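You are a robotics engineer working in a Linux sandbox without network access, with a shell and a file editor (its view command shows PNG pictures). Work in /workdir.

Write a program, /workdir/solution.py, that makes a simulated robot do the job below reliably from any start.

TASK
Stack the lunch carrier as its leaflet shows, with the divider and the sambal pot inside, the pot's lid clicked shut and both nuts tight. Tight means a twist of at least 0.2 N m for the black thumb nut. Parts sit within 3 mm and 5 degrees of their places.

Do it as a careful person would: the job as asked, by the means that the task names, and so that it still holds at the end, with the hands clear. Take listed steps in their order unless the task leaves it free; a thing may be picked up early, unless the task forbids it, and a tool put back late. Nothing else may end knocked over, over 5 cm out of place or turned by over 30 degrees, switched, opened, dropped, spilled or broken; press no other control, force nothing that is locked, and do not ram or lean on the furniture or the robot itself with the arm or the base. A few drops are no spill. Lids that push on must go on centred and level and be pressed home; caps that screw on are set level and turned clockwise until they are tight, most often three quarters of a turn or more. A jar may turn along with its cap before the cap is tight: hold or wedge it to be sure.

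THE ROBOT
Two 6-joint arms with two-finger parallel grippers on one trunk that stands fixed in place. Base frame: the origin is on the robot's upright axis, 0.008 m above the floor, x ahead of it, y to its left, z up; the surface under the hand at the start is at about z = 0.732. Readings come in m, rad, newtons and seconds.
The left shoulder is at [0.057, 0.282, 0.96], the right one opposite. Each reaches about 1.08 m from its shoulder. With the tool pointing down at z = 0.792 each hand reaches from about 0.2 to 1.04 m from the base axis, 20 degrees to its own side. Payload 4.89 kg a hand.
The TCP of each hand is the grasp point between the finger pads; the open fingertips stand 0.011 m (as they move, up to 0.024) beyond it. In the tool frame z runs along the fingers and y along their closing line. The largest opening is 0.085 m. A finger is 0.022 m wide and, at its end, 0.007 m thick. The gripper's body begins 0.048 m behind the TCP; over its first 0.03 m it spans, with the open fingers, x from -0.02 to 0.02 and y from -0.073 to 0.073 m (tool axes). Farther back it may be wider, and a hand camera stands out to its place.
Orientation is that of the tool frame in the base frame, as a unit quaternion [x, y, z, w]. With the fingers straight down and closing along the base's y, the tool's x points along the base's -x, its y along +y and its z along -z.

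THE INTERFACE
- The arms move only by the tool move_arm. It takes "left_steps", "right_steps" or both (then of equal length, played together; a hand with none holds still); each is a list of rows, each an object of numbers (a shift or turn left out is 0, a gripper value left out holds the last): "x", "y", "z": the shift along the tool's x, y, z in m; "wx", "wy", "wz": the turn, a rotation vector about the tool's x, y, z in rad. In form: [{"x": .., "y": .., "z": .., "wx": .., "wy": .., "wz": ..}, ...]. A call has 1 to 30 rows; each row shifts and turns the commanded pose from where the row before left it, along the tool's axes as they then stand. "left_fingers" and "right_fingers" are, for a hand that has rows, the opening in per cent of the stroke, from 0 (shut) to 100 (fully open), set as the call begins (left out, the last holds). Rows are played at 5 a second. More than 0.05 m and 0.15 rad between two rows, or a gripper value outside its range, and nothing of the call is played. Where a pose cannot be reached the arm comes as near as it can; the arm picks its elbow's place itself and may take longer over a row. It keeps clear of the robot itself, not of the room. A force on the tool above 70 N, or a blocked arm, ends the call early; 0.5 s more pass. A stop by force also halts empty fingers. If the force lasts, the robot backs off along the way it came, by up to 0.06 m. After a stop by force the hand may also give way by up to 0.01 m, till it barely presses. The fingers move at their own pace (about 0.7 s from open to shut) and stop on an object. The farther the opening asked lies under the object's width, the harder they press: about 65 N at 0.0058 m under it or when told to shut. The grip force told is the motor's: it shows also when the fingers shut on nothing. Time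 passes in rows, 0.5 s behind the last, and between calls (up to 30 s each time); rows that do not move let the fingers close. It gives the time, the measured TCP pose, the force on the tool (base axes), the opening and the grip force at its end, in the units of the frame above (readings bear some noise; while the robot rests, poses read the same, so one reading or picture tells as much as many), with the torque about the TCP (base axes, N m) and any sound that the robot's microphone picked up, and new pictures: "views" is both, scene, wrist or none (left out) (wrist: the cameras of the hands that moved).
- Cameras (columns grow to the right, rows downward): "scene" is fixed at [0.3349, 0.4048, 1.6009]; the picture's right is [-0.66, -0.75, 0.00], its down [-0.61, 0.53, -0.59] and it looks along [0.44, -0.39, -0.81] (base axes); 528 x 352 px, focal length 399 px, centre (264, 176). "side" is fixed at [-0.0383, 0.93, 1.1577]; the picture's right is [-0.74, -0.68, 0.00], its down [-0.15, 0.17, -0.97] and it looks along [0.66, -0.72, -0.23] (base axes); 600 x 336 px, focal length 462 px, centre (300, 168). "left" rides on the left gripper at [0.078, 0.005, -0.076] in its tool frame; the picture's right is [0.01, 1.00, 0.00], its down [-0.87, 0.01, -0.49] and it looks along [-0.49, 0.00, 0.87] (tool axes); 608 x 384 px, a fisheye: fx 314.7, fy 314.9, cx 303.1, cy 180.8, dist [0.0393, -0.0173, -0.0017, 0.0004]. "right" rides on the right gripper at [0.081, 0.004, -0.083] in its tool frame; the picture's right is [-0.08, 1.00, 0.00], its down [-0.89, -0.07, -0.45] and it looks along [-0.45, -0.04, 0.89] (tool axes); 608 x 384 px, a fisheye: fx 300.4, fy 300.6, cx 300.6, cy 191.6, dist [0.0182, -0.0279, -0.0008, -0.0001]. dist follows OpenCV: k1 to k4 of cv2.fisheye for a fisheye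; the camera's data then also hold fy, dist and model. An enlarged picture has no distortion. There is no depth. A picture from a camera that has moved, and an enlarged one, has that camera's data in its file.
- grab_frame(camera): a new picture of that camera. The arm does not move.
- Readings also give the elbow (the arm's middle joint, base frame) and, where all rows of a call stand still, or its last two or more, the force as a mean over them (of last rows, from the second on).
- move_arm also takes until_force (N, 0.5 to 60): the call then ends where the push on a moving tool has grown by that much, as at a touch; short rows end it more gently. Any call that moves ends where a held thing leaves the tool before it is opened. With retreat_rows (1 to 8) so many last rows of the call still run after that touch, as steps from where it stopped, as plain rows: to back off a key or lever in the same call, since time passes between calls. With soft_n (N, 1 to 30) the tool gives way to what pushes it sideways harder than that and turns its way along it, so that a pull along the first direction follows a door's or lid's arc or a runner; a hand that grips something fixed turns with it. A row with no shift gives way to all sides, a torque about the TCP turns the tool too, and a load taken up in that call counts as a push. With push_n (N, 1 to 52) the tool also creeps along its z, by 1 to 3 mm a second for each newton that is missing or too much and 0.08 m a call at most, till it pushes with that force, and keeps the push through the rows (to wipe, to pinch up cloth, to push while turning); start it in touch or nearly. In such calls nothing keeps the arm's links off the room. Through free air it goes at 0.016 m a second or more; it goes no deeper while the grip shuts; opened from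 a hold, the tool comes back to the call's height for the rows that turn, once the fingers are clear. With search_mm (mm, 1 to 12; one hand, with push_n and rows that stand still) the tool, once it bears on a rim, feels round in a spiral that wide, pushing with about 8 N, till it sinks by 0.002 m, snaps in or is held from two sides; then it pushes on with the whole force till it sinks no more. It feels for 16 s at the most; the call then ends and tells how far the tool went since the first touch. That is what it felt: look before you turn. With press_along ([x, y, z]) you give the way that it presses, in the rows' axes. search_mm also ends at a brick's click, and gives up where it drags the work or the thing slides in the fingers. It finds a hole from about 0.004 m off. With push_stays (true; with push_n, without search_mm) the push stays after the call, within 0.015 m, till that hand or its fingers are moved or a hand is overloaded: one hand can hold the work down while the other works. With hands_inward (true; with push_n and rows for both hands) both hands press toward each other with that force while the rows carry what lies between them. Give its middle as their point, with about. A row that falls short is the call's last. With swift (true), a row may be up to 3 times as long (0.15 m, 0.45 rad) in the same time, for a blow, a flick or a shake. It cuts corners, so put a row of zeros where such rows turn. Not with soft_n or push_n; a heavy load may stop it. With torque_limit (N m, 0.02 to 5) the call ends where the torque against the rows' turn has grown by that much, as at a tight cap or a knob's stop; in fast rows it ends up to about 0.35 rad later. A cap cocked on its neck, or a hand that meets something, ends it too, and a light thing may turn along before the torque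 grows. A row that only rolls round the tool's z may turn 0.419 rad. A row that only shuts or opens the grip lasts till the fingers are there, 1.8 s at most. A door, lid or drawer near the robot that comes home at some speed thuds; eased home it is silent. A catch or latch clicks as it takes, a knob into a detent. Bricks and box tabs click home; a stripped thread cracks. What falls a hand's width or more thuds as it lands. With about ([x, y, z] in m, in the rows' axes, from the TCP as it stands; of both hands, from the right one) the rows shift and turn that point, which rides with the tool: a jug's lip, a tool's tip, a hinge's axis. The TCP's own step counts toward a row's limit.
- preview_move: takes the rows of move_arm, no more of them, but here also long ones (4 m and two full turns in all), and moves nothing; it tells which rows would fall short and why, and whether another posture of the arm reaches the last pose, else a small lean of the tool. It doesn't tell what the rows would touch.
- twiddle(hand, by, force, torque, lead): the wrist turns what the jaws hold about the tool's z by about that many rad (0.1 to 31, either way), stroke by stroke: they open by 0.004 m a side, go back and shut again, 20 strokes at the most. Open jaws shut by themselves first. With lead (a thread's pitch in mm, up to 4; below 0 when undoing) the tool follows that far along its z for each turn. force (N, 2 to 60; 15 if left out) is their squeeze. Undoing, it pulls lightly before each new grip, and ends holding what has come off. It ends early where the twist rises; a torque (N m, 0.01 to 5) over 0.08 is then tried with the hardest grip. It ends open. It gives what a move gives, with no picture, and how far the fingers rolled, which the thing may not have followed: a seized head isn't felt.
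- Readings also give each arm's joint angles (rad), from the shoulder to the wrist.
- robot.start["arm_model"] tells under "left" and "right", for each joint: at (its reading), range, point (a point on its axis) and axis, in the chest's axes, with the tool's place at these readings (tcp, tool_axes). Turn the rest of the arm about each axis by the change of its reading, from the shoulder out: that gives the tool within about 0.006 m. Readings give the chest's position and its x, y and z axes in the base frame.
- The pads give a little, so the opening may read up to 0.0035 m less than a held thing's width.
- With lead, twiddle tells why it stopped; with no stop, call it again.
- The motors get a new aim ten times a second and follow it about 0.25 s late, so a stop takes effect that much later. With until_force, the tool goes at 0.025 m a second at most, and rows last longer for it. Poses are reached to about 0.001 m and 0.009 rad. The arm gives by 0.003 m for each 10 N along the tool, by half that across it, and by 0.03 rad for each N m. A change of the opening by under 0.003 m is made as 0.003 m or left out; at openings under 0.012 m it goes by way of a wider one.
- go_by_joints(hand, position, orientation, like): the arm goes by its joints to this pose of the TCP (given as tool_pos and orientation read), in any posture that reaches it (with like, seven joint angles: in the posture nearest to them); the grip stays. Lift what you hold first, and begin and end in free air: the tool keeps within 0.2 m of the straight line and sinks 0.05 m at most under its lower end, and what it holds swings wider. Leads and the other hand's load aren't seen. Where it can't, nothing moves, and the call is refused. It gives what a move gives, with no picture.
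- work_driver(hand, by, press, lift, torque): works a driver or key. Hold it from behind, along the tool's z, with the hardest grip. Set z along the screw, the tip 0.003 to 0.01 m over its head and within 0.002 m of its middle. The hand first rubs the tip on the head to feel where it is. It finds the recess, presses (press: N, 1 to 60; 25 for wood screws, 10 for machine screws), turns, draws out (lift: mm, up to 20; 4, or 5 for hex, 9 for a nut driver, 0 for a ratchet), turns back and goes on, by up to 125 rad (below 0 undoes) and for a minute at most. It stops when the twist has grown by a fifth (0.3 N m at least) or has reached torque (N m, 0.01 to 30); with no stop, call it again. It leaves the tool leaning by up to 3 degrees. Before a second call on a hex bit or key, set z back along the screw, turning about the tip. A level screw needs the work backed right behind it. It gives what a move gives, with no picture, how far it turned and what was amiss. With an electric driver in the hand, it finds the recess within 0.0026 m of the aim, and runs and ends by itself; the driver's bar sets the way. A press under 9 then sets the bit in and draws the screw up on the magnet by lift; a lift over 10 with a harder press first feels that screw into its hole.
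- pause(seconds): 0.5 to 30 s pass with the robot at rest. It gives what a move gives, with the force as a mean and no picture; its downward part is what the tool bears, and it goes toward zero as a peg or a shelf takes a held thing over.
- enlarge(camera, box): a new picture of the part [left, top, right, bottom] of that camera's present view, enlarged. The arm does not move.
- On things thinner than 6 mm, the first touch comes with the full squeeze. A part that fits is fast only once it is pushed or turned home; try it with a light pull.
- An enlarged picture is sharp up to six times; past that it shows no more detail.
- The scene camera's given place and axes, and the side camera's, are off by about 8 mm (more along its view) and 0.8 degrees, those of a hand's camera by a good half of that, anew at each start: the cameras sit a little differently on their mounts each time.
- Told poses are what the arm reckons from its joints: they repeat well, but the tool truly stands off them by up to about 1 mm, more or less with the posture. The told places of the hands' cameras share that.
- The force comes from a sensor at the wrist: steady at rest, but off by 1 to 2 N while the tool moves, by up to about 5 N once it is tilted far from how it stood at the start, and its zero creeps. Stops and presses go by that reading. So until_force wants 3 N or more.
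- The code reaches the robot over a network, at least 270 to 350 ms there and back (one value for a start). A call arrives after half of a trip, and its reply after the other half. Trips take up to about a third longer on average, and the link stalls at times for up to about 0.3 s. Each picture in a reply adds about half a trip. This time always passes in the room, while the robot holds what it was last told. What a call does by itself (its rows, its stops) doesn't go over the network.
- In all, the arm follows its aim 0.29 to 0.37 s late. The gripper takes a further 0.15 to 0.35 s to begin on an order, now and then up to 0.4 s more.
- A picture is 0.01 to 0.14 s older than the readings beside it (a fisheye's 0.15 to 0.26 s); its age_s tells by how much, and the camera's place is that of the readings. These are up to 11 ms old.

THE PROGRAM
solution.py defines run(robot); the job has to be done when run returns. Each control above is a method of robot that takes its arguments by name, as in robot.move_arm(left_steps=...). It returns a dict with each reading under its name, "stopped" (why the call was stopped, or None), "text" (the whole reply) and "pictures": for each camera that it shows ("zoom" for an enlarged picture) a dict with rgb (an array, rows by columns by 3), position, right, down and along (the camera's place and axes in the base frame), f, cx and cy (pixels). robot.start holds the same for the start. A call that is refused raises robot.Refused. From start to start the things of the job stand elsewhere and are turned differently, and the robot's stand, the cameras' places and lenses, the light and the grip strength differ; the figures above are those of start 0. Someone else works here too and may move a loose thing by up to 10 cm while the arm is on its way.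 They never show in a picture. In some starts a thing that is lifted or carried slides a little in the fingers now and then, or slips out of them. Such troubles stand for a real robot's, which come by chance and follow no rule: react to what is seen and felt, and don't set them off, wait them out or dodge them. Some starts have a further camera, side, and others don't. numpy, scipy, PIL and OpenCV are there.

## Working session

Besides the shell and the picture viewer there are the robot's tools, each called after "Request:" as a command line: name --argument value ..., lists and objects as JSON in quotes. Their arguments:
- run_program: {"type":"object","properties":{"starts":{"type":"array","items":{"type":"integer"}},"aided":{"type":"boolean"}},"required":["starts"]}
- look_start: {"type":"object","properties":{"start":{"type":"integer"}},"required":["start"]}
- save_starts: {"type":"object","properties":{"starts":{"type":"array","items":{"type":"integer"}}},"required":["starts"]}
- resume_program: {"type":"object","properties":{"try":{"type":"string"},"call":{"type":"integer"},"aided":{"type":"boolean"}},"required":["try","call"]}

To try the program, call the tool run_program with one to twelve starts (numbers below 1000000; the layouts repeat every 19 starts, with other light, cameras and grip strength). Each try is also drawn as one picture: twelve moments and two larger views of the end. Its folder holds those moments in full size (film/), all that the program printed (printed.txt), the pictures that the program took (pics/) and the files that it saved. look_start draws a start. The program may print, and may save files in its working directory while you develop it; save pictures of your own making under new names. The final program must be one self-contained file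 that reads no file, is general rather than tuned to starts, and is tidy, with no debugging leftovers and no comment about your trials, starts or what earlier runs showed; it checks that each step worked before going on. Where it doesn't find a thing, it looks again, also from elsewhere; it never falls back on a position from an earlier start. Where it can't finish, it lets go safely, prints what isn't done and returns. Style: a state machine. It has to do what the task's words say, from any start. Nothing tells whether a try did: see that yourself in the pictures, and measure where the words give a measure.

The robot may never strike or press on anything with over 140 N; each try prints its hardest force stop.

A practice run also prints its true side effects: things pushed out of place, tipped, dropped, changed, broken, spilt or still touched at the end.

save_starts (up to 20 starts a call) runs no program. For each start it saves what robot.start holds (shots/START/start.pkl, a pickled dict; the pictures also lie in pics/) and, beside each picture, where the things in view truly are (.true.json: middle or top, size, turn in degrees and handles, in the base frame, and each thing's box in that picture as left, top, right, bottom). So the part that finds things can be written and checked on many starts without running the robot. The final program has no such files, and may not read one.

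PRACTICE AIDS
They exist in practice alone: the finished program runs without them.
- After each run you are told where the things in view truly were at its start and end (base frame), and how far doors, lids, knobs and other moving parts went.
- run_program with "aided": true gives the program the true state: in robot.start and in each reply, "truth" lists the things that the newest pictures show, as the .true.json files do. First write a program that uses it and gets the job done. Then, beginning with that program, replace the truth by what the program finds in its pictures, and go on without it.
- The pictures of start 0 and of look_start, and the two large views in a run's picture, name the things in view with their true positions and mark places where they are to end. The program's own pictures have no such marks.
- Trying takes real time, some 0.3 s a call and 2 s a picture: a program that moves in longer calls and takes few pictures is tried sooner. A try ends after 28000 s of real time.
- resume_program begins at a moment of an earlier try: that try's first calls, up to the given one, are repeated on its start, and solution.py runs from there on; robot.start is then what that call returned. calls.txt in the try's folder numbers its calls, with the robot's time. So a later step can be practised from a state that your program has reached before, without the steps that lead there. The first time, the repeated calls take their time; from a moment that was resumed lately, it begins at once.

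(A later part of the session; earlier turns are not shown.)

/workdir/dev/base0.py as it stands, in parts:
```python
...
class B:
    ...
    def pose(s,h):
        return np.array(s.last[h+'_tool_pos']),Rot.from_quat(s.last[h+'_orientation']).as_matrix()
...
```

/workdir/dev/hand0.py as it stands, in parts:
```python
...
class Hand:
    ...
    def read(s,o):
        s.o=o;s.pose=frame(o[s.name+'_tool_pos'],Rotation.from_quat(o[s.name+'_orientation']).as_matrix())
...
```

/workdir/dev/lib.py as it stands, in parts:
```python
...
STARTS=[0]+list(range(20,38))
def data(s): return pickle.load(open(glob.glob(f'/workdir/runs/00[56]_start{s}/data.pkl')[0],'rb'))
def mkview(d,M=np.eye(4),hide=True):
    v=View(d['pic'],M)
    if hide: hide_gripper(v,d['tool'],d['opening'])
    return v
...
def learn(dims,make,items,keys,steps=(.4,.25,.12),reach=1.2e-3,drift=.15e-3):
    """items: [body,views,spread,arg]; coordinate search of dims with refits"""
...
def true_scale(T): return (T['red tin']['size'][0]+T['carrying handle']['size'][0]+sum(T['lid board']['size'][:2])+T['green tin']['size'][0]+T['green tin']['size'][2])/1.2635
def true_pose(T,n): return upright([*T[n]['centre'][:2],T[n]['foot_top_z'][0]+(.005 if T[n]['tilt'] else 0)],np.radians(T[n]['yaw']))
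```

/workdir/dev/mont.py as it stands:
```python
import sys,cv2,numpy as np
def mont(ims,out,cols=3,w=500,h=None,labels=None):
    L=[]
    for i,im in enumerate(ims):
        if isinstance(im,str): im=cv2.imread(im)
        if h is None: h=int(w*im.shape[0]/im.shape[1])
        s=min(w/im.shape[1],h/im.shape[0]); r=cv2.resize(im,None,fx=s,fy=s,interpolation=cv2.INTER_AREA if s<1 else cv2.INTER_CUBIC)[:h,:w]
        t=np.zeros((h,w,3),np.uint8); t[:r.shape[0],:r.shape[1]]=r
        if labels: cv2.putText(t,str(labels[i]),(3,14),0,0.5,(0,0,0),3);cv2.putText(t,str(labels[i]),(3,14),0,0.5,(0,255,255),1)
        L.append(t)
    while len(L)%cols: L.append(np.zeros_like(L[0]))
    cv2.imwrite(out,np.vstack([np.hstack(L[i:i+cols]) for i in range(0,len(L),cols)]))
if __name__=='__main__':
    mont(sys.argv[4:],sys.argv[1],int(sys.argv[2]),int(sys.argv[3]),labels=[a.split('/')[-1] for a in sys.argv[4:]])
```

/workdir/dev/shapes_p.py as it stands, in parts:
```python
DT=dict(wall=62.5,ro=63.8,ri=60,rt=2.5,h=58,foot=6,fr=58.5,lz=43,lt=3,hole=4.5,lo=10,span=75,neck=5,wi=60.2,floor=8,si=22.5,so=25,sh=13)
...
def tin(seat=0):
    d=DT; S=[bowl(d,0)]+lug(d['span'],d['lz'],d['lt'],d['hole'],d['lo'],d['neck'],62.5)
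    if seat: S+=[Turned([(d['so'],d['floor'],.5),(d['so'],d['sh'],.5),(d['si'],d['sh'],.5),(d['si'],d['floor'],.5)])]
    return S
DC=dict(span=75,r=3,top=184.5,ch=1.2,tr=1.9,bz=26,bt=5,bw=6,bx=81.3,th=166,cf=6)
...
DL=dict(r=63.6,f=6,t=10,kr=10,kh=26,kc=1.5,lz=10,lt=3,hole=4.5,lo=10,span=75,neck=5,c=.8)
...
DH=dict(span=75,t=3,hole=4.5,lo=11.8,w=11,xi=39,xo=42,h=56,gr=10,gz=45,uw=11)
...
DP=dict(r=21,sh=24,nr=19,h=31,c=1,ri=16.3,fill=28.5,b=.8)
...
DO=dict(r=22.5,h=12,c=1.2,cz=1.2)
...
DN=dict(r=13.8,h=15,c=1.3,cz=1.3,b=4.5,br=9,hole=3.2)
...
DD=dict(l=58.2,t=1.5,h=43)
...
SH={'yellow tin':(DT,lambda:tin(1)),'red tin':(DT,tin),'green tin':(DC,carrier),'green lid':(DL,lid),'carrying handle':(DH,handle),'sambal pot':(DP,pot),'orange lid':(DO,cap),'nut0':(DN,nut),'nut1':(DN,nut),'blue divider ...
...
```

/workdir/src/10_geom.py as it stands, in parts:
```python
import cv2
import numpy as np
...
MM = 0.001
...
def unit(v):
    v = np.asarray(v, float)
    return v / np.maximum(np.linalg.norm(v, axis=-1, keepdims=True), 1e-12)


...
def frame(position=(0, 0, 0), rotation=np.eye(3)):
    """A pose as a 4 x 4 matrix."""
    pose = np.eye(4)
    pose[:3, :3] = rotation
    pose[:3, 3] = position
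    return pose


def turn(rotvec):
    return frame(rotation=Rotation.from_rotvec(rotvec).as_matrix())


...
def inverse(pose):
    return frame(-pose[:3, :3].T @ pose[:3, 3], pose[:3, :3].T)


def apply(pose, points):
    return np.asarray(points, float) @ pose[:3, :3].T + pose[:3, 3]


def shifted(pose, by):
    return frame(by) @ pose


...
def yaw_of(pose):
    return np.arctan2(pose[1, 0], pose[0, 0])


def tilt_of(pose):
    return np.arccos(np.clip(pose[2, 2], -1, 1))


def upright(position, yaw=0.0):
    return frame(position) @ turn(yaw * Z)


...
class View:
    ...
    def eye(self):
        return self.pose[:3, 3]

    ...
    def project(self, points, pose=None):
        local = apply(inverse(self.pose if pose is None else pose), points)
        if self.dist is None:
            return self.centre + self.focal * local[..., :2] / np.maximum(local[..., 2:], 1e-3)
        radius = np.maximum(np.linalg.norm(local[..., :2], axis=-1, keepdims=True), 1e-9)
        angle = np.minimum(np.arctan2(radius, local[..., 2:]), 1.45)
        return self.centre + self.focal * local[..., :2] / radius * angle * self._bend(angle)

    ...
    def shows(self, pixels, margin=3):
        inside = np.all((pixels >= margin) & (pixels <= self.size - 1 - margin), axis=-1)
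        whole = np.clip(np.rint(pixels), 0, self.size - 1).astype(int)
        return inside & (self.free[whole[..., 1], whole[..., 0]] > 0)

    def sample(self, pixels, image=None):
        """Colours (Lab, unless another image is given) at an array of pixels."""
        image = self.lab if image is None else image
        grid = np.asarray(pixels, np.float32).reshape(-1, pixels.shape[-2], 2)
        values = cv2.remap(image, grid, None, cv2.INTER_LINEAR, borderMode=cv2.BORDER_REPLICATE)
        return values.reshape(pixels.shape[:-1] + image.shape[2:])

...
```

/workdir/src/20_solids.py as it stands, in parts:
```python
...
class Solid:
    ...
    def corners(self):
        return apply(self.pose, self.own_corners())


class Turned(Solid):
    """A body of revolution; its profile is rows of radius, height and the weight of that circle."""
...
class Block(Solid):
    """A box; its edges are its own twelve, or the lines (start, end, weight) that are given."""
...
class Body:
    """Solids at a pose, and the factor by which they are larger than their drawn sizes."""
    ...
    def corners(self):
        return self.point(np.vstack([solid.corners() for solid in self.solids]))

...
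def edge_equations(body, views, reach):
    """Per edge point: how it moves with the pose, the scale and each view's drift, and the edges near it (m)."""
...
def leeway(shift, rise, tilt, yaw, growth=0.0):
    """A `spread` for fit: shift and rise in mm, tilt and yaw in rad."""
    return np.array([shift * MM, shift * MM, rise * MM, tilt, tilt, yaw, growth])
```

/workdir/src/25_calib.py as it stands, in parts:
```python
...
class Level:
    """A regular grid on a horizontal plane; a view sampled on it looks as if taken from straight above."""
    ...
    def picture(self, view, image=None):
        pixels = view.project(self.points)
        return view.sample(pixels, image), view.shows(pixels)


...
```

View /tmp/m1.png

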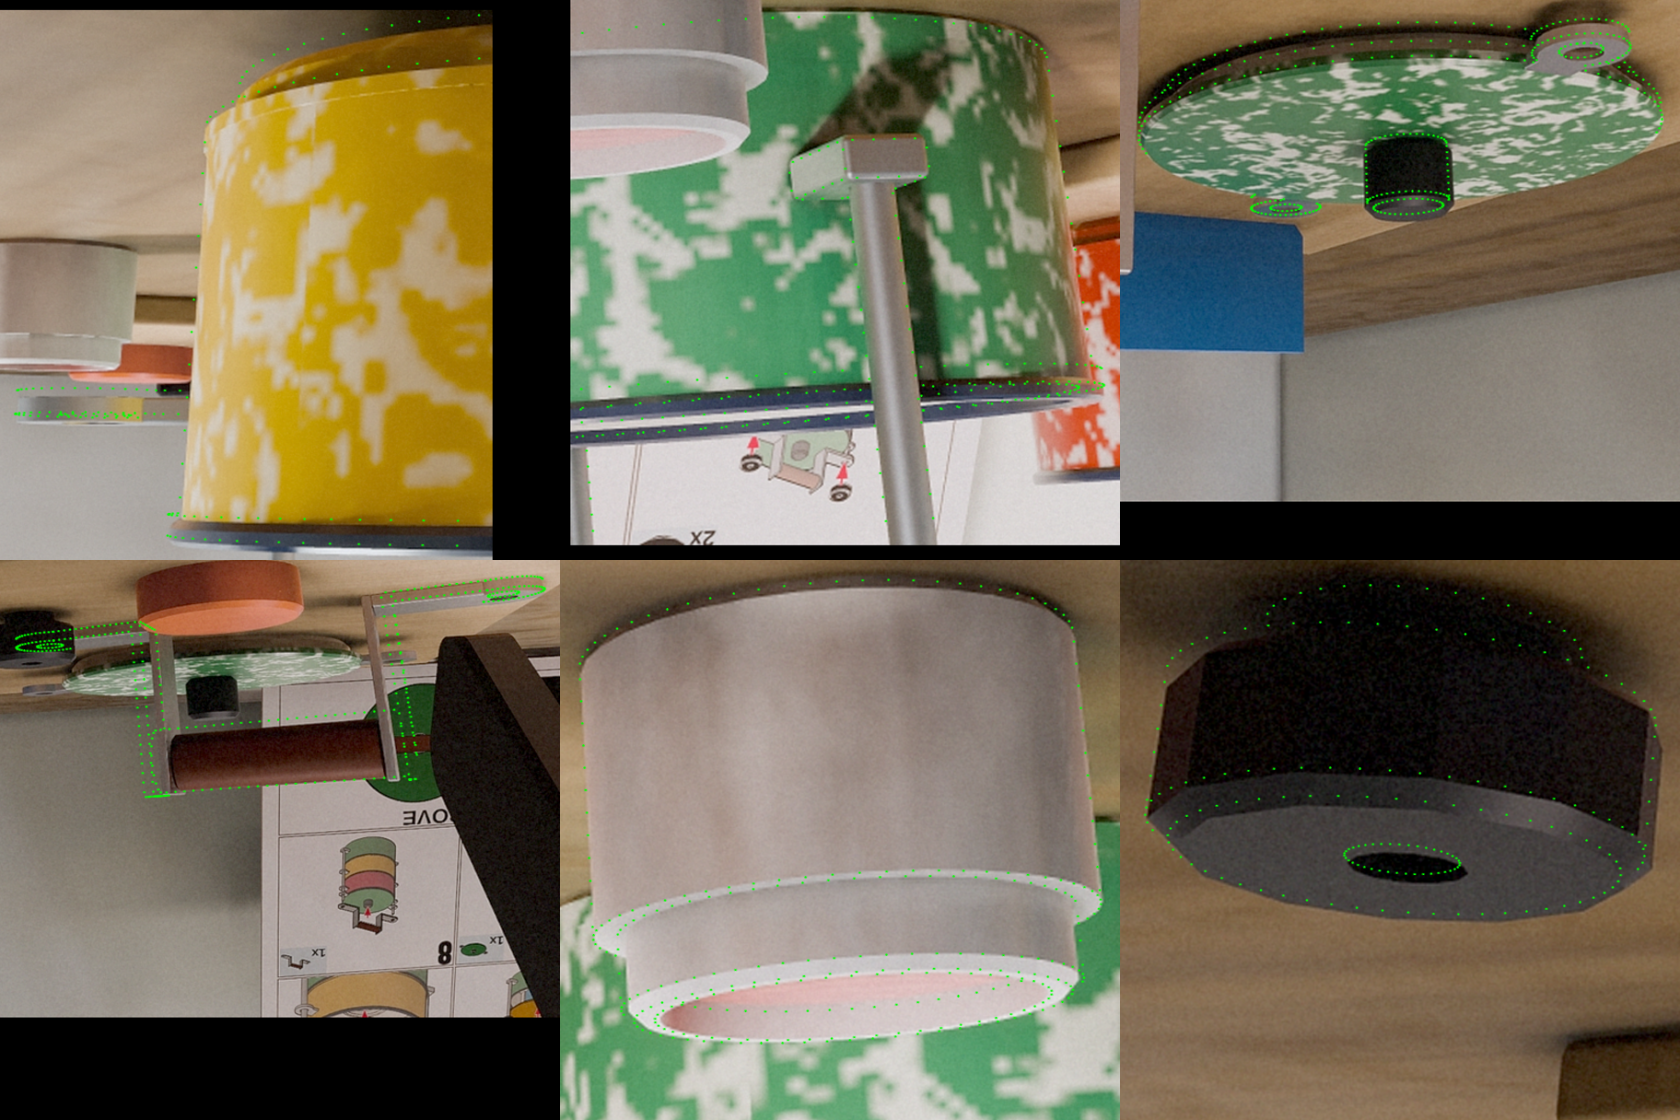

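```bash
cd /workdir; sed -i 's|/1.2635|/1.258|' dev/lib.py; python3 - <<'E'
import json
for n,d in dict(DT=dict(wall=62,ro=63.5,lo=9.5,foot=5,lz=43.5,rt=2.2),DC=dict(bx=81,top=184,cf=5,bz=27.5),DL=dict(r=63.5,f=5,t=8,lz=8,lo=9.5),DH=dict(lo=11.5,xi=33,xo=36,gr=8.5,gz=47,w=10.5,uw=10.5),DP=dict(nr=18.6,fill=27.5,sh=23.6,b=1.1),DN=dict(b=5,r=13.7),DD=dict(l=58)).items(): json.dump(d,open(f'/workdir/dev/{n}.json','w'))
E
cat > dev/learn.py <<'E'
exec(open('/workdir/dev/lib.py').read());exec(open('/workdir/dev/shapes_p.py').read())
cv2.setNumThreads(1)
MO=pickle.load(open('dev/sift_mounts.pkl','rb'))
D2=pickle.load(open('runs/007_start0/data.pkl','rb'))[1]
J=dict(DT=('yellow tin','ri rt ro lz lt hole lo neck si so sh floor span'),DC=('green tin','cf r span top ch tr bz bw bx th'),DL=('green lid','r f t c lz lt hole lo neck kr kc span'),DH=('carrying handle','xi xo uw gr gz w t hole lo h span'),DP=('sambal pot','nr sh ri fill c b r'),DO=('orange lid','c cz r h'),DN=('nut1','r c cz b hole'),DD=('blue divider','l t h'))
for key in sys.argv[1:]:
    n,keys=J[key]; items=[]
    for s in STARTS[:9]:
        T,D=data(s)
        if T[n]['tilt']: continue
        tags=(n,'cal') if key=='DC' else (n,)
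        V=[mkview(d,MO[s,d['hand']]) for d in D+(D2 if s==0 else []) if d['tag'] in tags and (key!='DC' or d['hand']=='right')]
        b=fit(Body(SH[n][1](),true_pose(T,n),true_scale(T)),V,leeway(1,1,.002,.01),2e-3,.3e-3)
        items.append([b,V,leeway(1,1,.0002,.01)])
    print(key);learn(SH[n][0],SH[n][1],items,keys.split(),(.4,.2),1e-3,.3e-3); json.dump(SH[n][0],open(f'dev/{key}.json','w'))
E
export OMP_NUM_THREADS=1 OPENBLAS_NUM_THREADS=1; time (python3 dev/learn.py DT DC >/tmp/o1 2>&1 & python3 dev/learn.py DL DH DP DO DN DD >/tmp/o2 2>&1; wait); cat /tmp/o1 /tmp/o2
```

```text
DT
0.739 {'ri': 59.85, 'rt': 2.15, 'ro': 63.4, 'lz': 43.94, 'lt': 2.87, 'hole': 4.02, 'lo': 9.52, 'neck': 5.81, 'si': 22.02, 'so': 25.36, 'sh': 14.08, 'floor': 7.93, 'span': 75.06}
0.76 {'ri': 59.78, 'rt': 2.1, 'ro': 63.42, 'lz': 43.88, 'lt': 2.81, 'hole': 4.01, 'lo': 9.52, 'neck': 5.97, 'si': 21.74, 'so': 25.56, 'sh': 15.28, 'floor': 8.45, 'span': 75.07}
DC
0.751 {'cf': 3.08, 'r': 2.95, 'span': 75.06, 'top': 184.02, 'ch': 1.53, 'tr': 1.96, 'bz': 27.07, 'bw': 5.89, 'bx': 80.99, 'th': 166.38}
0.751 {'cf': 3.12, 'r': 2.95, 'span': 75.09, 'top': 183.99, 'ch': 1.58, 'tr': 1.97, 'bz': 26.89, 'bw': 5.87, 'bx': 81.0, 'th': 166.39}
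DL
0.752 {'r': 63.35, 'f': 5.15, 't': 7.54, 'c': 0.72, 'lz': 7.96, 'lt': 2.56, 'hole': 3.72, 'lo': 9.5, 'neck': 6.23, 'kr': 10.54, 'kc': 1.44, 'span': 74.85}
0.778 {'r': 63.36, 'f': 5.12, 't': 7.59, 'c': 0.81, 'lz': 8.09, 'lt': 1.36, 'hole': 3.75, 'lo': 9.52, 'neck': 6.35, 'kr': 10.52, 'kc': 1.43, 'span': 74.85}
DH
0.776 {'xi': 32.99, 'xo': 35.75, 'uw': 10.68, 'gr': 8.61, 'gz': 45.83, 'w': 10.87, 't': 3.31, 'hole': 3.66, 'lo': 11.54, 'h': 55.06, 'span': 74.99}
0.786 {'xi': 32.95, 'xo': 35.77, 'uw': 10.7, 'gr': 8.69, 'gz': 45.71, 'w': 10.95, 't': 3.12, 'hole': 3.69, 'lo': 11.54, 'h': 54.91, 'span': 75.05}
DP
0.762 {'nr': 18.62, 'sh': 24.14, 'ri': 15.88, 'fill': 28.12, 'c': 0.93, 'b': 1.45, 'r': 21.03}
0.771 {'nr': 18.54, 'sh': 23.98, 'ri': 15.88, 'fill': 28.09, 'c': 0.97, 'b': 1.57, 'r': 21.02}
DO
0.913 {'c': 1.51, 'cz': 1.57, 'r': 22.46, 'h': 12.01}
0.911 {'c': 1.52, 'cz': 1.58, 'r': 22.44, 'h': 11.99}
DN
0.815 {'r': 13.59, 'c': 1.33, 'cz': 1.59, 'b': 4.79, 'hole': 3.21}
0.819 {'r': 13.58, 'c': 1.38, 'cz': 1.62, 'b': 4.94, 'hole': 3.22}
DD
0.83 {'l': 57.62, 't': 1.51, 'h': 42.83}
0.866 {'l': 57.47, 't': 1.59, 'h': 42.49}
real	2m0.674s
user	3m14.151s
sys	0m1.058s
```

```bash
cd /workdir
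cat > src/30_parts.py <<'E'

# ---------------------------------------------------------------- the parts (mm, origin under the middle)

ROD_X, ROD_TOP, BASE_HEIGHT, TIN_HEIGHT, FOOT, FLOOR, PLATE = 75.05, 184.0, 55.0, 58.0, 5.0, 8.0, 3.0
STOREY = TIN_HEIGHT - FOOT
POT_HEIGHT, CAP_HEIGHT, NUT_HEIGHT, DIVIDER_HEIGHT, GRIP_Z = 31.0, 12.0, 15.0, 42.8, 45.8


def bowl(height, foot):
    under = [(0, 0, 0)] + ([(58.5, 0, 0.3), (58.5, foot, 0)] if foot else [])
    return Turned(under + [(62, foot, 0.3), (62, height - 2.1, 0), (63.45, height - 2.1, 1), (63.45, height, 1),
                           (59.8, height, 1), (59.8, height - 2.1, 1), (60, height - 2.1, 0), (60, foot + 3, 0),
                           (0, foot + 3, 0)], flank=0.5, spacing=4)


def eyelets(top, bore, radius, neck, root):
    solids, low = [], top - 2.9
    for side in (-1, 1):
        joint = side * (ROD_X - np.sqrt(radius ** 2 - neck ** 2))
        lines = [((side * root, y, z), (joint, y, z), 1) for y in (-neck, neck) for z in (low, top)]
        solids += [Turned([(bore, low, 0.6), (radius, low, 0.6), (radius, top, 1), (bore, top, 1.5), (bore, low, 0)],
                          at=(side * ROD_X, 0, 0), spacing=1.5),
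                   Block((side * root, -neck, low), (side * (ROD_X - bore - 1), neck, top + 0.3), lines=lines,
                         spacing=2)]
    return solids


RODS = [solid for side in (-1, 1) for solid in (
    Turned([(2.95, 27, 0), (2.95, 166.4, 0.3)], at=(side * ROD_X, 0, 0)),
    Turned([(2.95, 166.4, 0), (2.95, ROD_TOP - 1.5, 1), (1.97, ROD_TOP, 1), (0, ROD_TOP, 0)],
           at=(side * ROD_X, 0, 0), spacing=1),
    Block((side * 62, -5.9, 22), (side * 81, 5.9, 27), 0.6))]
TIN_EYELETS = eyelets(43.9, 4.0, 9.5, 6.0, 62.0)
LID_EYELETS = eyelets(8.0, 3.75, 9.5, 6.2, 63.4)
POT_SEAT = Turned([(25.5, FLOOR + 0.3, 0.3), (25.5, 15, 0.5), (21.8, 15, 0.5), (21.8, FLOOR + 0.3, 0.3)])

SOLIDS = {
    "green tin": [bowl(BASE_HEIGHT, 0)] + RODS,
    "yellow tin": [bowl(TIN_HEIGHT, FOOT), POT_SEAT] + TIN_EYELETS,
    "red tin": [bowl(TIN_HEIGHT, FOOT)] + TIN_EYELETS,
    "divider": [Block((-1.55, -57.6, 0), (1.55, 57.6, DIVIDER_HEIGHT), spacing=2)],
    "pot": [Turned([(0, 0, 0), (19.5, 0, 0), (21, 1.5, 1), (21, 24, 1), (18.55, 24, 0.3), (18.55, 30, 1),
                    (17.6, POT_HEIGHT, 0.5), (15.9, POT_HEIGHT, 1), (15.9, 28.1, 1), (0, 28.1, 0)], spacing=2)],
    "orange lid": [Turned([(0, 0, 0), (22.45, 0, 1), (22.45, 10.45, 1), (20.95, CAP_HEIGHT, 1), (0, CAP_HEIGHT, 0)],
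                          spacing=1.5)],
    "green lid": [Turned([(0, 0, 0), (58.5, 0, 0.1), (58.5, FOOT, 0), (63.4, FOOT, 1), (63.4, 6.9, 1), (62.6, 7.7, 0),
                          (0, 7.7, 0)], spacing=4),
                  Turned([(10.5, 8, 1), (10.5, 24.55, 0.5), (9.1, 26, 1), (0, 26, 0)], spacing=1.5)] + LID_EYELETS,
    "handle": eyelets(PLATE, 3.7, 11.5, 10.9, 35.8) + [
        Block((-33, -10.7, 0), (-35.8, 10.7, 55)), Block((33, -10.7, 0), (35.8, 10.7, 55)),
        Turned([(8.7, -32.9, 1), (8.7, 32.9, 1)], at=(0, 0, GRIP_Z), rotvec=np.pi / 2 * Y)],
    "nut": [Turned([(0, 0, 0), (9, 0, 0.2), (9, 5, 0), (13.6, 5, 1), (13.6, 13.4, 1), (12.2, NUT_HEIGHT, 1),
                    (0, NUT_HEIGHT, 0)], spacing=1.5), Turned([(3.2, NUT_HEIGHT, 1.5)], spacing=0.5)],
}
# What shows how a round part is turned.
EARS = {"green tin": RODS, "yellow tin": TIN_EYELETS, "red tin": TIN_EYELETS, "green lid": LID_EYELETS}

# Colour measures as weights of log red, green and blue; their differences ignore exposure and colour cast.
DARK, PALE, REDDISH, GREENISH, WHITISH = (-1, 0, 0), (-1, 0, 1), (1, -1, 0), (-1, 1, 0), (-0.7, 0, 1)


def ring(inner, inner_z, outer, outer_z, count=16):
    """Pairs of points round the upright axis."""
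    return [((inner * np.cos(a), inner * np.sin(a), inner_z), (outer * np.cos(a), outer * np.sin(a), outer_z))
            for a in np.arange(count) * 2 * np.pi / count]


# A cue is a colour measure, a clear difference in it, and pairs of points of which the first has more of it.
RIM_CUES = [(DARK, 0.3, ring(61.6, 57, 56, 57, 32)), (DARK, 0.15, ring(61.6, 57, 67, 57, 32))]
CUES = {
    "tin": RIM_CUES,
    "nut": [(DARK, 0.6, ring(8, 14, 24, 8) + ring(10, 8, 19, 8)), (PALE, 0.25, ring(8, 14, 26, 8)),
            (REDDISH, 0.08, ring(25, 8, 8, 14))],
    "pot": [(PALE, 0.4, ring(18, 29, 9, 29) + ring(18, 29, 13, 29)), (WHITISH, 0.25, ring(18, 29, 32, 15)),
            (REDDISH, 0.2, ring(4, 29, 18, 29))],
    "orange lid": [(REDDISH, 0.15, ring(18, 11, 28, 6) + ring(19, 6, 25, 6)), (REDDISH, 0.15, ring(8, 11, 29, 6)),
                   ((1.5, -0.5, 0), 0.05, ring(14, 11, 27, 6))],
    "green lid": [(GREENISH, 0.3, ring(58, 7, 69, 7, 24) + ring(40, 7, 72, 7)), (DARK, 0.5, ring(5, 22, 70, 7)),
                  ((0, -1, 0), 0.5, ring(5, 22, 25, 7))],
    "divider": [(PALE, 0.8, [((0, y, 40), (x, y, 40)) for x in (-40, 40) for y in range(-50, 51, 25)]),
                (PALE, 0.8, [((0, side * 52, z), (0, side * 65, z)) for side in (-1, 1) for z in (6, 22, 40)]),
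                ((0, -1, 1), 0.3, [((0, y, z), (0, np.sign(y) * 70, z)) for y in (-40, -15, 15, 40) for z in (22, 40)])],
    "handle": [(PALE, 0.25, [((side * x, y * 7, 3), (side * x, y * 16, 3)) for x in (50, 60, 69, 78) for y in (-1, 1)]
                + [((side * 83, 0, 3), (side * 92, 0, 3))] * 2) for side in (-1, 1)]
              + [((0.5, -1, -0.5), 0.4, [((x, 0, 48), (x, y, 48)) for x in range(-26, 27, 13) for y in (-17, 17)])],
}

E
cat > src/35_find.py <<'E'

# ---------------------------------------------------------------- finding parts

def cue_scores(cues, views, low, high, base, scale, yaws, step=2 * MM):
    """How well the cues fit for a part that stands at height `base`, over a grid of places and for each yaw."""
    rim = 54
    shape = np.ceil((np.asarray(high) - low)[1::-1] / step).astype(int)
    levels = {}
    for z in {point[2] for _, _, pairs in cues for pair in pairs for point in pair}:
        level = Level(np.asarray(low) - rim * step, np.asarray(high) + (rim + 1) * step, base + z * MM * scale, step)
        levels[z] = [level.picture(view, np.log(cv2.GaussianBlur(view.rgb.astype(np.float32), (0, 0), 0.6) + 12))
                     for view in views]
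    scores = np.zeros((len(cues), len(yaws), *shape), np.float32)
    for score, (colour, clear, pairs) in zip(scores, cues):
        layers = {z: np.array([np.where(valid, logs @ np.float32(colour) / clear, np.nan) for logs, valid in levels[z]])
                  for z in {point[2] for pair in pairs for point in pair}}
        for index, yaw in enumerate(yaws):
            total, count = np.zeros((2, *shape), np.float32)
            for pair in pairs:
                cells = rim + np.rint(apply(turn(yaw * Z), pair) * MM * scale / step).astype(int)
                more, less = (layers[point[2]][:, j:j + shape[0], i:i + shape[1]]
                              for point, (i, j, _) in zip(pair, cells))
                difference = more - less
                count += np.sum(difference == difference, axis=0, dtype=np.float32)
                total += np.minimum(np.fmax(difference + 0.5, 0), 1.5).sum(axis=0)
            score[index] = (total - 0.5 * count) / (np.maximum(count, 0.8 * len(pairs)) + 0.05 * len(pairs) * len(views))
    return (scores.mean(axis=0) + scores.min(axis=0)) / 2


def spot(kind, views, low, high, bases, scales, count=3):
    """The likeliest places of a kind of part within a rectangle: score, pose and scale, best first."""
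    yaws = np.radians(np.arange(0, 180, 5)) if kind in ("handle", "divider") else [0.0]
    trials = [(base, scale) for base in bases for scale in scales]
    maps, turns = [], []
    for base, scale in trials:
        scores = cue_scores(CUES[kind], views, low, high, base, scale, yaws)
        scores = np.array([cv2.GaussianBlur(score, (0, 0), 0.7) for score in scores])
        maps.append(scores.max(axis=0))
        turns.append(scores.argmax(axis=0))
    maps, found = np.array(maps), []
    apart = 10 if kind == "nut" else 20
    for _ in range(count):
        trial, j, i = np.unravel_index(np.argmax(maps), maps.shape)
        place = (low[0] + 2 * MM * i, low[1] + 2 * MM * j, trials[trial][0])
        found.append((float(maps[trial, j, i]), upright(place, yaws[turns[trial][j, i]]), trials[trial][1]))
        maps[:, max(0, j - apart):j + apart, max(0, i - apart):i + apart] = -1
    return found


def wall_hue(tin, views):
    """The hue (degrees, in Lab) of the enamel on a tin's wall."""
    angles, heights = np.meshgrid(np.radians(np.arange(0, 360, 3)), np.arange(14, 48, 3))
    points = tin.point(np.column_stack([62.3 * np.cos(angles.ravel()), 62.3 * np.sin(angles.ravel()), heights.ravel()]))
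    outward = unit((points - tin.position) * [1, 1, 0])
    total = np.zeros(2)
    for view in views:
        pixels = view.project(points)
        facing = np.sum(outward * unit(view.eye - points), axis=1)
        tint = view.sample(pixels)[:, 1:]
        total += (np.maximum(facing - 0.1, 0) * view.shows(pixels) * np.linalg.norm(tint, axis=1)) @ tint
    return np.degrees(np.arctan2(total[1], total[0]))


def find_yaw(body, ears, views):
    """The turns about its own axis at which a round part's eyelets or rods show best."""
    yaws, scores = np.radians(np.arange(0, 180, 1.5)), []
    for yaw in yaws:
        equations = edge_equations(Body(ears, body.pose @ turn(yaw * Z), body.scale), views, 1.3 * MM)
        if equations is None:
            scores.append(0.0)
            continue
        _, _, strengths, weights, _ = equations
        scores.append(np.sum(strengths.max(axis=1) * weights) / (np.sum(weights) + 30))
    scores = np.array(scores)
    peaks = np.flatnonzero((scores >= np.roll(scores, 1)) & (scores >= np.roll(scores, -1)))
    return yaws[peaks[np.argsort(-scores[peaks])[:6]]]


def screened(views, bodies):
    """The same views, knowing that these bodies stand in the way."""
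    copies = [copy(view) for view in views]
    for view, original in zip(copies, views):
        view._lab = original.lab
        view.screens = original.screens + list(bodies)
    return copies


def best_of(bodies):
    return max(bodies, key=lambda body: body.match)


def locate(name, pose, scale, views, growth=0.0):
    """Measures a part that stands, level or a little tilted, within about a centimetre of `pose`."""
    solids = SOLIDS[name]
    core = [solid for solid in solids if solid not in EARS.get(name, [])]
    top = frame(Body(core, np.eye(4), scale).corners()[:, 2].max() * Z)
    rough = leeway(6, 8, 0.25 if name == "pot" else 0.08, 0.08, growth)
    starts = [shifted(pose, by * MM * unit(np.mean([view.eye for view in views], axis=0) - pose[:3, 3]))
              for by in (0, -8, 8)]
    starts += [pose @ top @ turn(0.9 * rough[3] * axis) @ inverse(top) for axis in (X, -X, Y, -Y)]
    body = best_of(fit(Body(core, start, scale), views, rough, 7 * MM, 0.3 * MM) for start in starts)
    if name in EARS:
        ears = screened(views, [body])
        yaw = yaw_of(inverse(body.pose) @ best_of(
            fit(Body(EARS[name], body.pose @ turn(yaw * Z), body.scale), ears, leeway(0.4, 0.4, 0.004, 0.03), 2 * MM)
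            for yaw in find_yaw(body, EARS[name], ears)).pose)
        body = Body(solids, body.pose @ turn(yaw * Z), body.scale)
    body = polish(body, views, leeway(2, 2, 0.05, 0.03, growth))
    level = upright((body.pose @ top)[:3, 3], yaw_of(body.pose)) @ inverse(top)
    level = polish(Body(solids, level, body.scale), views, leeway(2, 2, 0, 0.03, growth))
    return level if tilt_of(body.pose) < 0.03 or level.match > body.match - 0.04 else body


def polish(body, views, spread, hop=1.3 * MM):
    """Fits from several places close by, since parallel edges can be taken for each other."""
    hops = [np.zeros(3)] + [sign * hop * axis for axis in (X, Y, 1.5 * Z) for sign in (-1, 1)]
    return best_of(fit(Body(body.solids, body.pose @ frame(by), body.scale), views, spread, 1.5 * MM, 0.25 * MM)
                   for by in hops if np.all(np.abs(by) <= 2 * spread[:3]))

E
sed -i 's/^import cv2$/from copy import copy\n\nimport cv2/' src/10_geom.py
cat > dev/t_spot.py <<'E'
exec(open('/workdir/dev/lib.py').read())
cv2.setNumThreads(1)
MO=pickle.load(open('dev/sift_mounts.pkl','rb'))
K={'nut':['nut0','nut1'],'pot':['sambal pot'],'orange lid':['orange lid'],'green lid':['green lid'],'divider':['blue divider'],'handle':['carrying handle'],'tin':['green tin','yellow tin','red tin']}
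for s in STARTS[int(sys.argv[1])::2]:
    T,D=data(s);z=T['green tin']['foot_top_z'][0];sc=true_scale(T);line=f'{s:2d}';t=time.time()
    for k,ns in K.items():
        h='left' if k=='tin' else 'right'
        V=[mkview(d,MO[s,h]) for d in D if d['tag']=='survey' and d['hand']==h]
        lo,hi=((.38,-.2),(1.0,.56)) if k=='tin' else ((.36,-.6),(1.1,.25))
        F=spot(k,V,np.array(lo),np.array(hi),[z-.003*(k=='tin'),z+.01] if k not in('handle','divider') else [z+.008],[sc],len(ns)+1)
        line+=f' |{k[:3]}'
        for f in F:
            d=[np.linalg.norm(f[1][:2,3]-T[n]['centre'][:2]) for n in ns]
            line+=f' {f[0]*100:.0f}'+(f'/{min(d)*1e3:.0f}' if min(d)<.012 else 'x')
            if k=='tin' and min(d)<.012: line+=f'{ns[np.argmin(d)][0]}{wall_hue(Body(SOLIDS["red tin"],f[1],sc),V):.0f}'
    print(line,round(time.time()-t))
E
export OMP_NUM_THREADS=1 OPENBLAS_NUM_THREADS=1; python3 dev/t_spot.py 0 >/tmp/o1 2>&1 & python3 dev/t_spot.py 1 >/tmp/o2 2>&1; wait; cat /tmp/o1 /tmp/o2
```

```text
 0 |nut 94/3 88/2 70x |pot 81/2 54x |ora 87/2 70x |gre 90/1 39x |div 76/1 35x |han 66/1 39x |tin 81/0r47 65/0y86 62/1g119 23x 5
21 |nut 85/1 78/1 64x |pot 78/1 35x |ora 74/1 55x |gre 84/3 39x |div 88/0 33x |han 75/2 49x |tin 74/1r46 74/1y78 58/1g128 18x 5
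23 |nut 93/1 78/2 66x |pot 73/1 34x |ora 78/1 66x |gre 92/2 48x |div 87/1 34x |han 62/0 48x |tin 72/2r38 65/2y78 53/1g124 17x 4
25 |nut 90/3 89/3 60x |pot 83/1 33x |ora 70/4 64x |gre 92/2 41x |div 92/2 36x |han 58/2 44x |tin 71/1y82 63/1r32 59/2g120 15x 4
27 |nut 88/2 74/4 61x |pot 77/0 24x |ora 74/3 62x |gre 91/2 42x |div 60/3 45x |han 71/1 50x |tin 72/0y85 51/1r44 47/1g125 19x 4
29 |nut 92/2 86/3 60x |pot 82/1 41x |ora 87/1 63x |gre 87/2 51x |div 71/1 35x |han 84/2 43x |tin 70/1y77 66/2r42 33/1g123 16x 4
31 |nut 88/0 79/3 68x |pot 85/1 38x |ora 72x 61x |gre 91/1 40x |div 84/4 52x |han 72/4 44x |tin 67/1y85 53/3r31 43/2g144 16x 5
33 |nut 79/2 72/2 60x |pot 77/6 34x |ora 52x 50x |gre 91/1 44x |div 85/1 34x |han 64/1 42x |tin 74/1r48 52/3y76 50/3g113 15x 5
35 |nut 89/1 73/1 65x |pot 66/0 27x |ora 75/1 59x |gre 91/1 49x |div 72/2 30x |han 79/2 42x |tin 74/1r31 61/1y58 46/0g119 15x 5
37 |nut 94/0 88/2 68x |pot 77/0 28x |ora 87/1 64x |gre 88/4 40x |div 82/6 45x |han 78/3 54x |tin 80/1y88 64/2r50 60/1g123 20x 4
20 |nut 87/1 86/4 75x |pot 66/5 26x |ora 93/1 53x |gre 88/3 43x |div 83/4 51x |han 85/1 40x |tin 79/1r48 69/2y85 52/2g123 17x 5
22 |nut 89/1 84/2 69x |pot 73/1 42x |ora 79/1 54x |gre 93/1 40x |div 87/3 55x |han 70/1 54x |tin 71/1y75 59/1r43 57/1g116 18x 5
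24 |nut 93/1 92/1 56x |pot 80/2 31x |ora 84/1 59x |gre 90/1 43x |div 84/1 42x |han 79/2 49x |tin 80/2r33 75/1y71 57/0g117 20x 4
26 |nut 91/1 89/2 65x |pot 87/0 53x |ora 87/1 64x |gre 93/2 41x |div 87/5 51x |han 72/3 59x |tin 81/1y80 66/2r44 56/2g134 20x 4
28 |nut 81/1 72/3 61x |pot 77/1 47x |ora 74/1 56x |gre 91/3 44x |div 76/8 50x |han 74/2 46x |tin 76/1y84 67/1r48 53/2g124 19x 4
30 |nut 90/1 89/4 72x |pot 85/1 30x |ora 83/2 64x |gre 87/3 46x |div 88/4 55x |han 65/4 54x |tin 73/2r37 71/2y77 66/2g122 20x 5
32 |nut 93/2 90/3 74x |pot 81/0 36x |ora 88/1 63x |gre 91/3 47x |div 76/1 37x |han 77/1 43x |tin 73/1r34 66/0y78 43/1g140 20x 5
34 |nut 79/2 72/1 65x |pot 74/0 47x |ora 79/1 64x |gre 89/1 47x |div 91/4 44x |han 77/2 52x |tin 74/1r45 69/3y84 54/2g126 18x 5
36 |nut 87/0 69/2 60x |pot 72/1 48x |ora 71/4 53x |gre 78/2 37x |div 78/4 40x |han 63/2 42x |tin 69/1r50 58/4y86 53/2g120 16x 5
```

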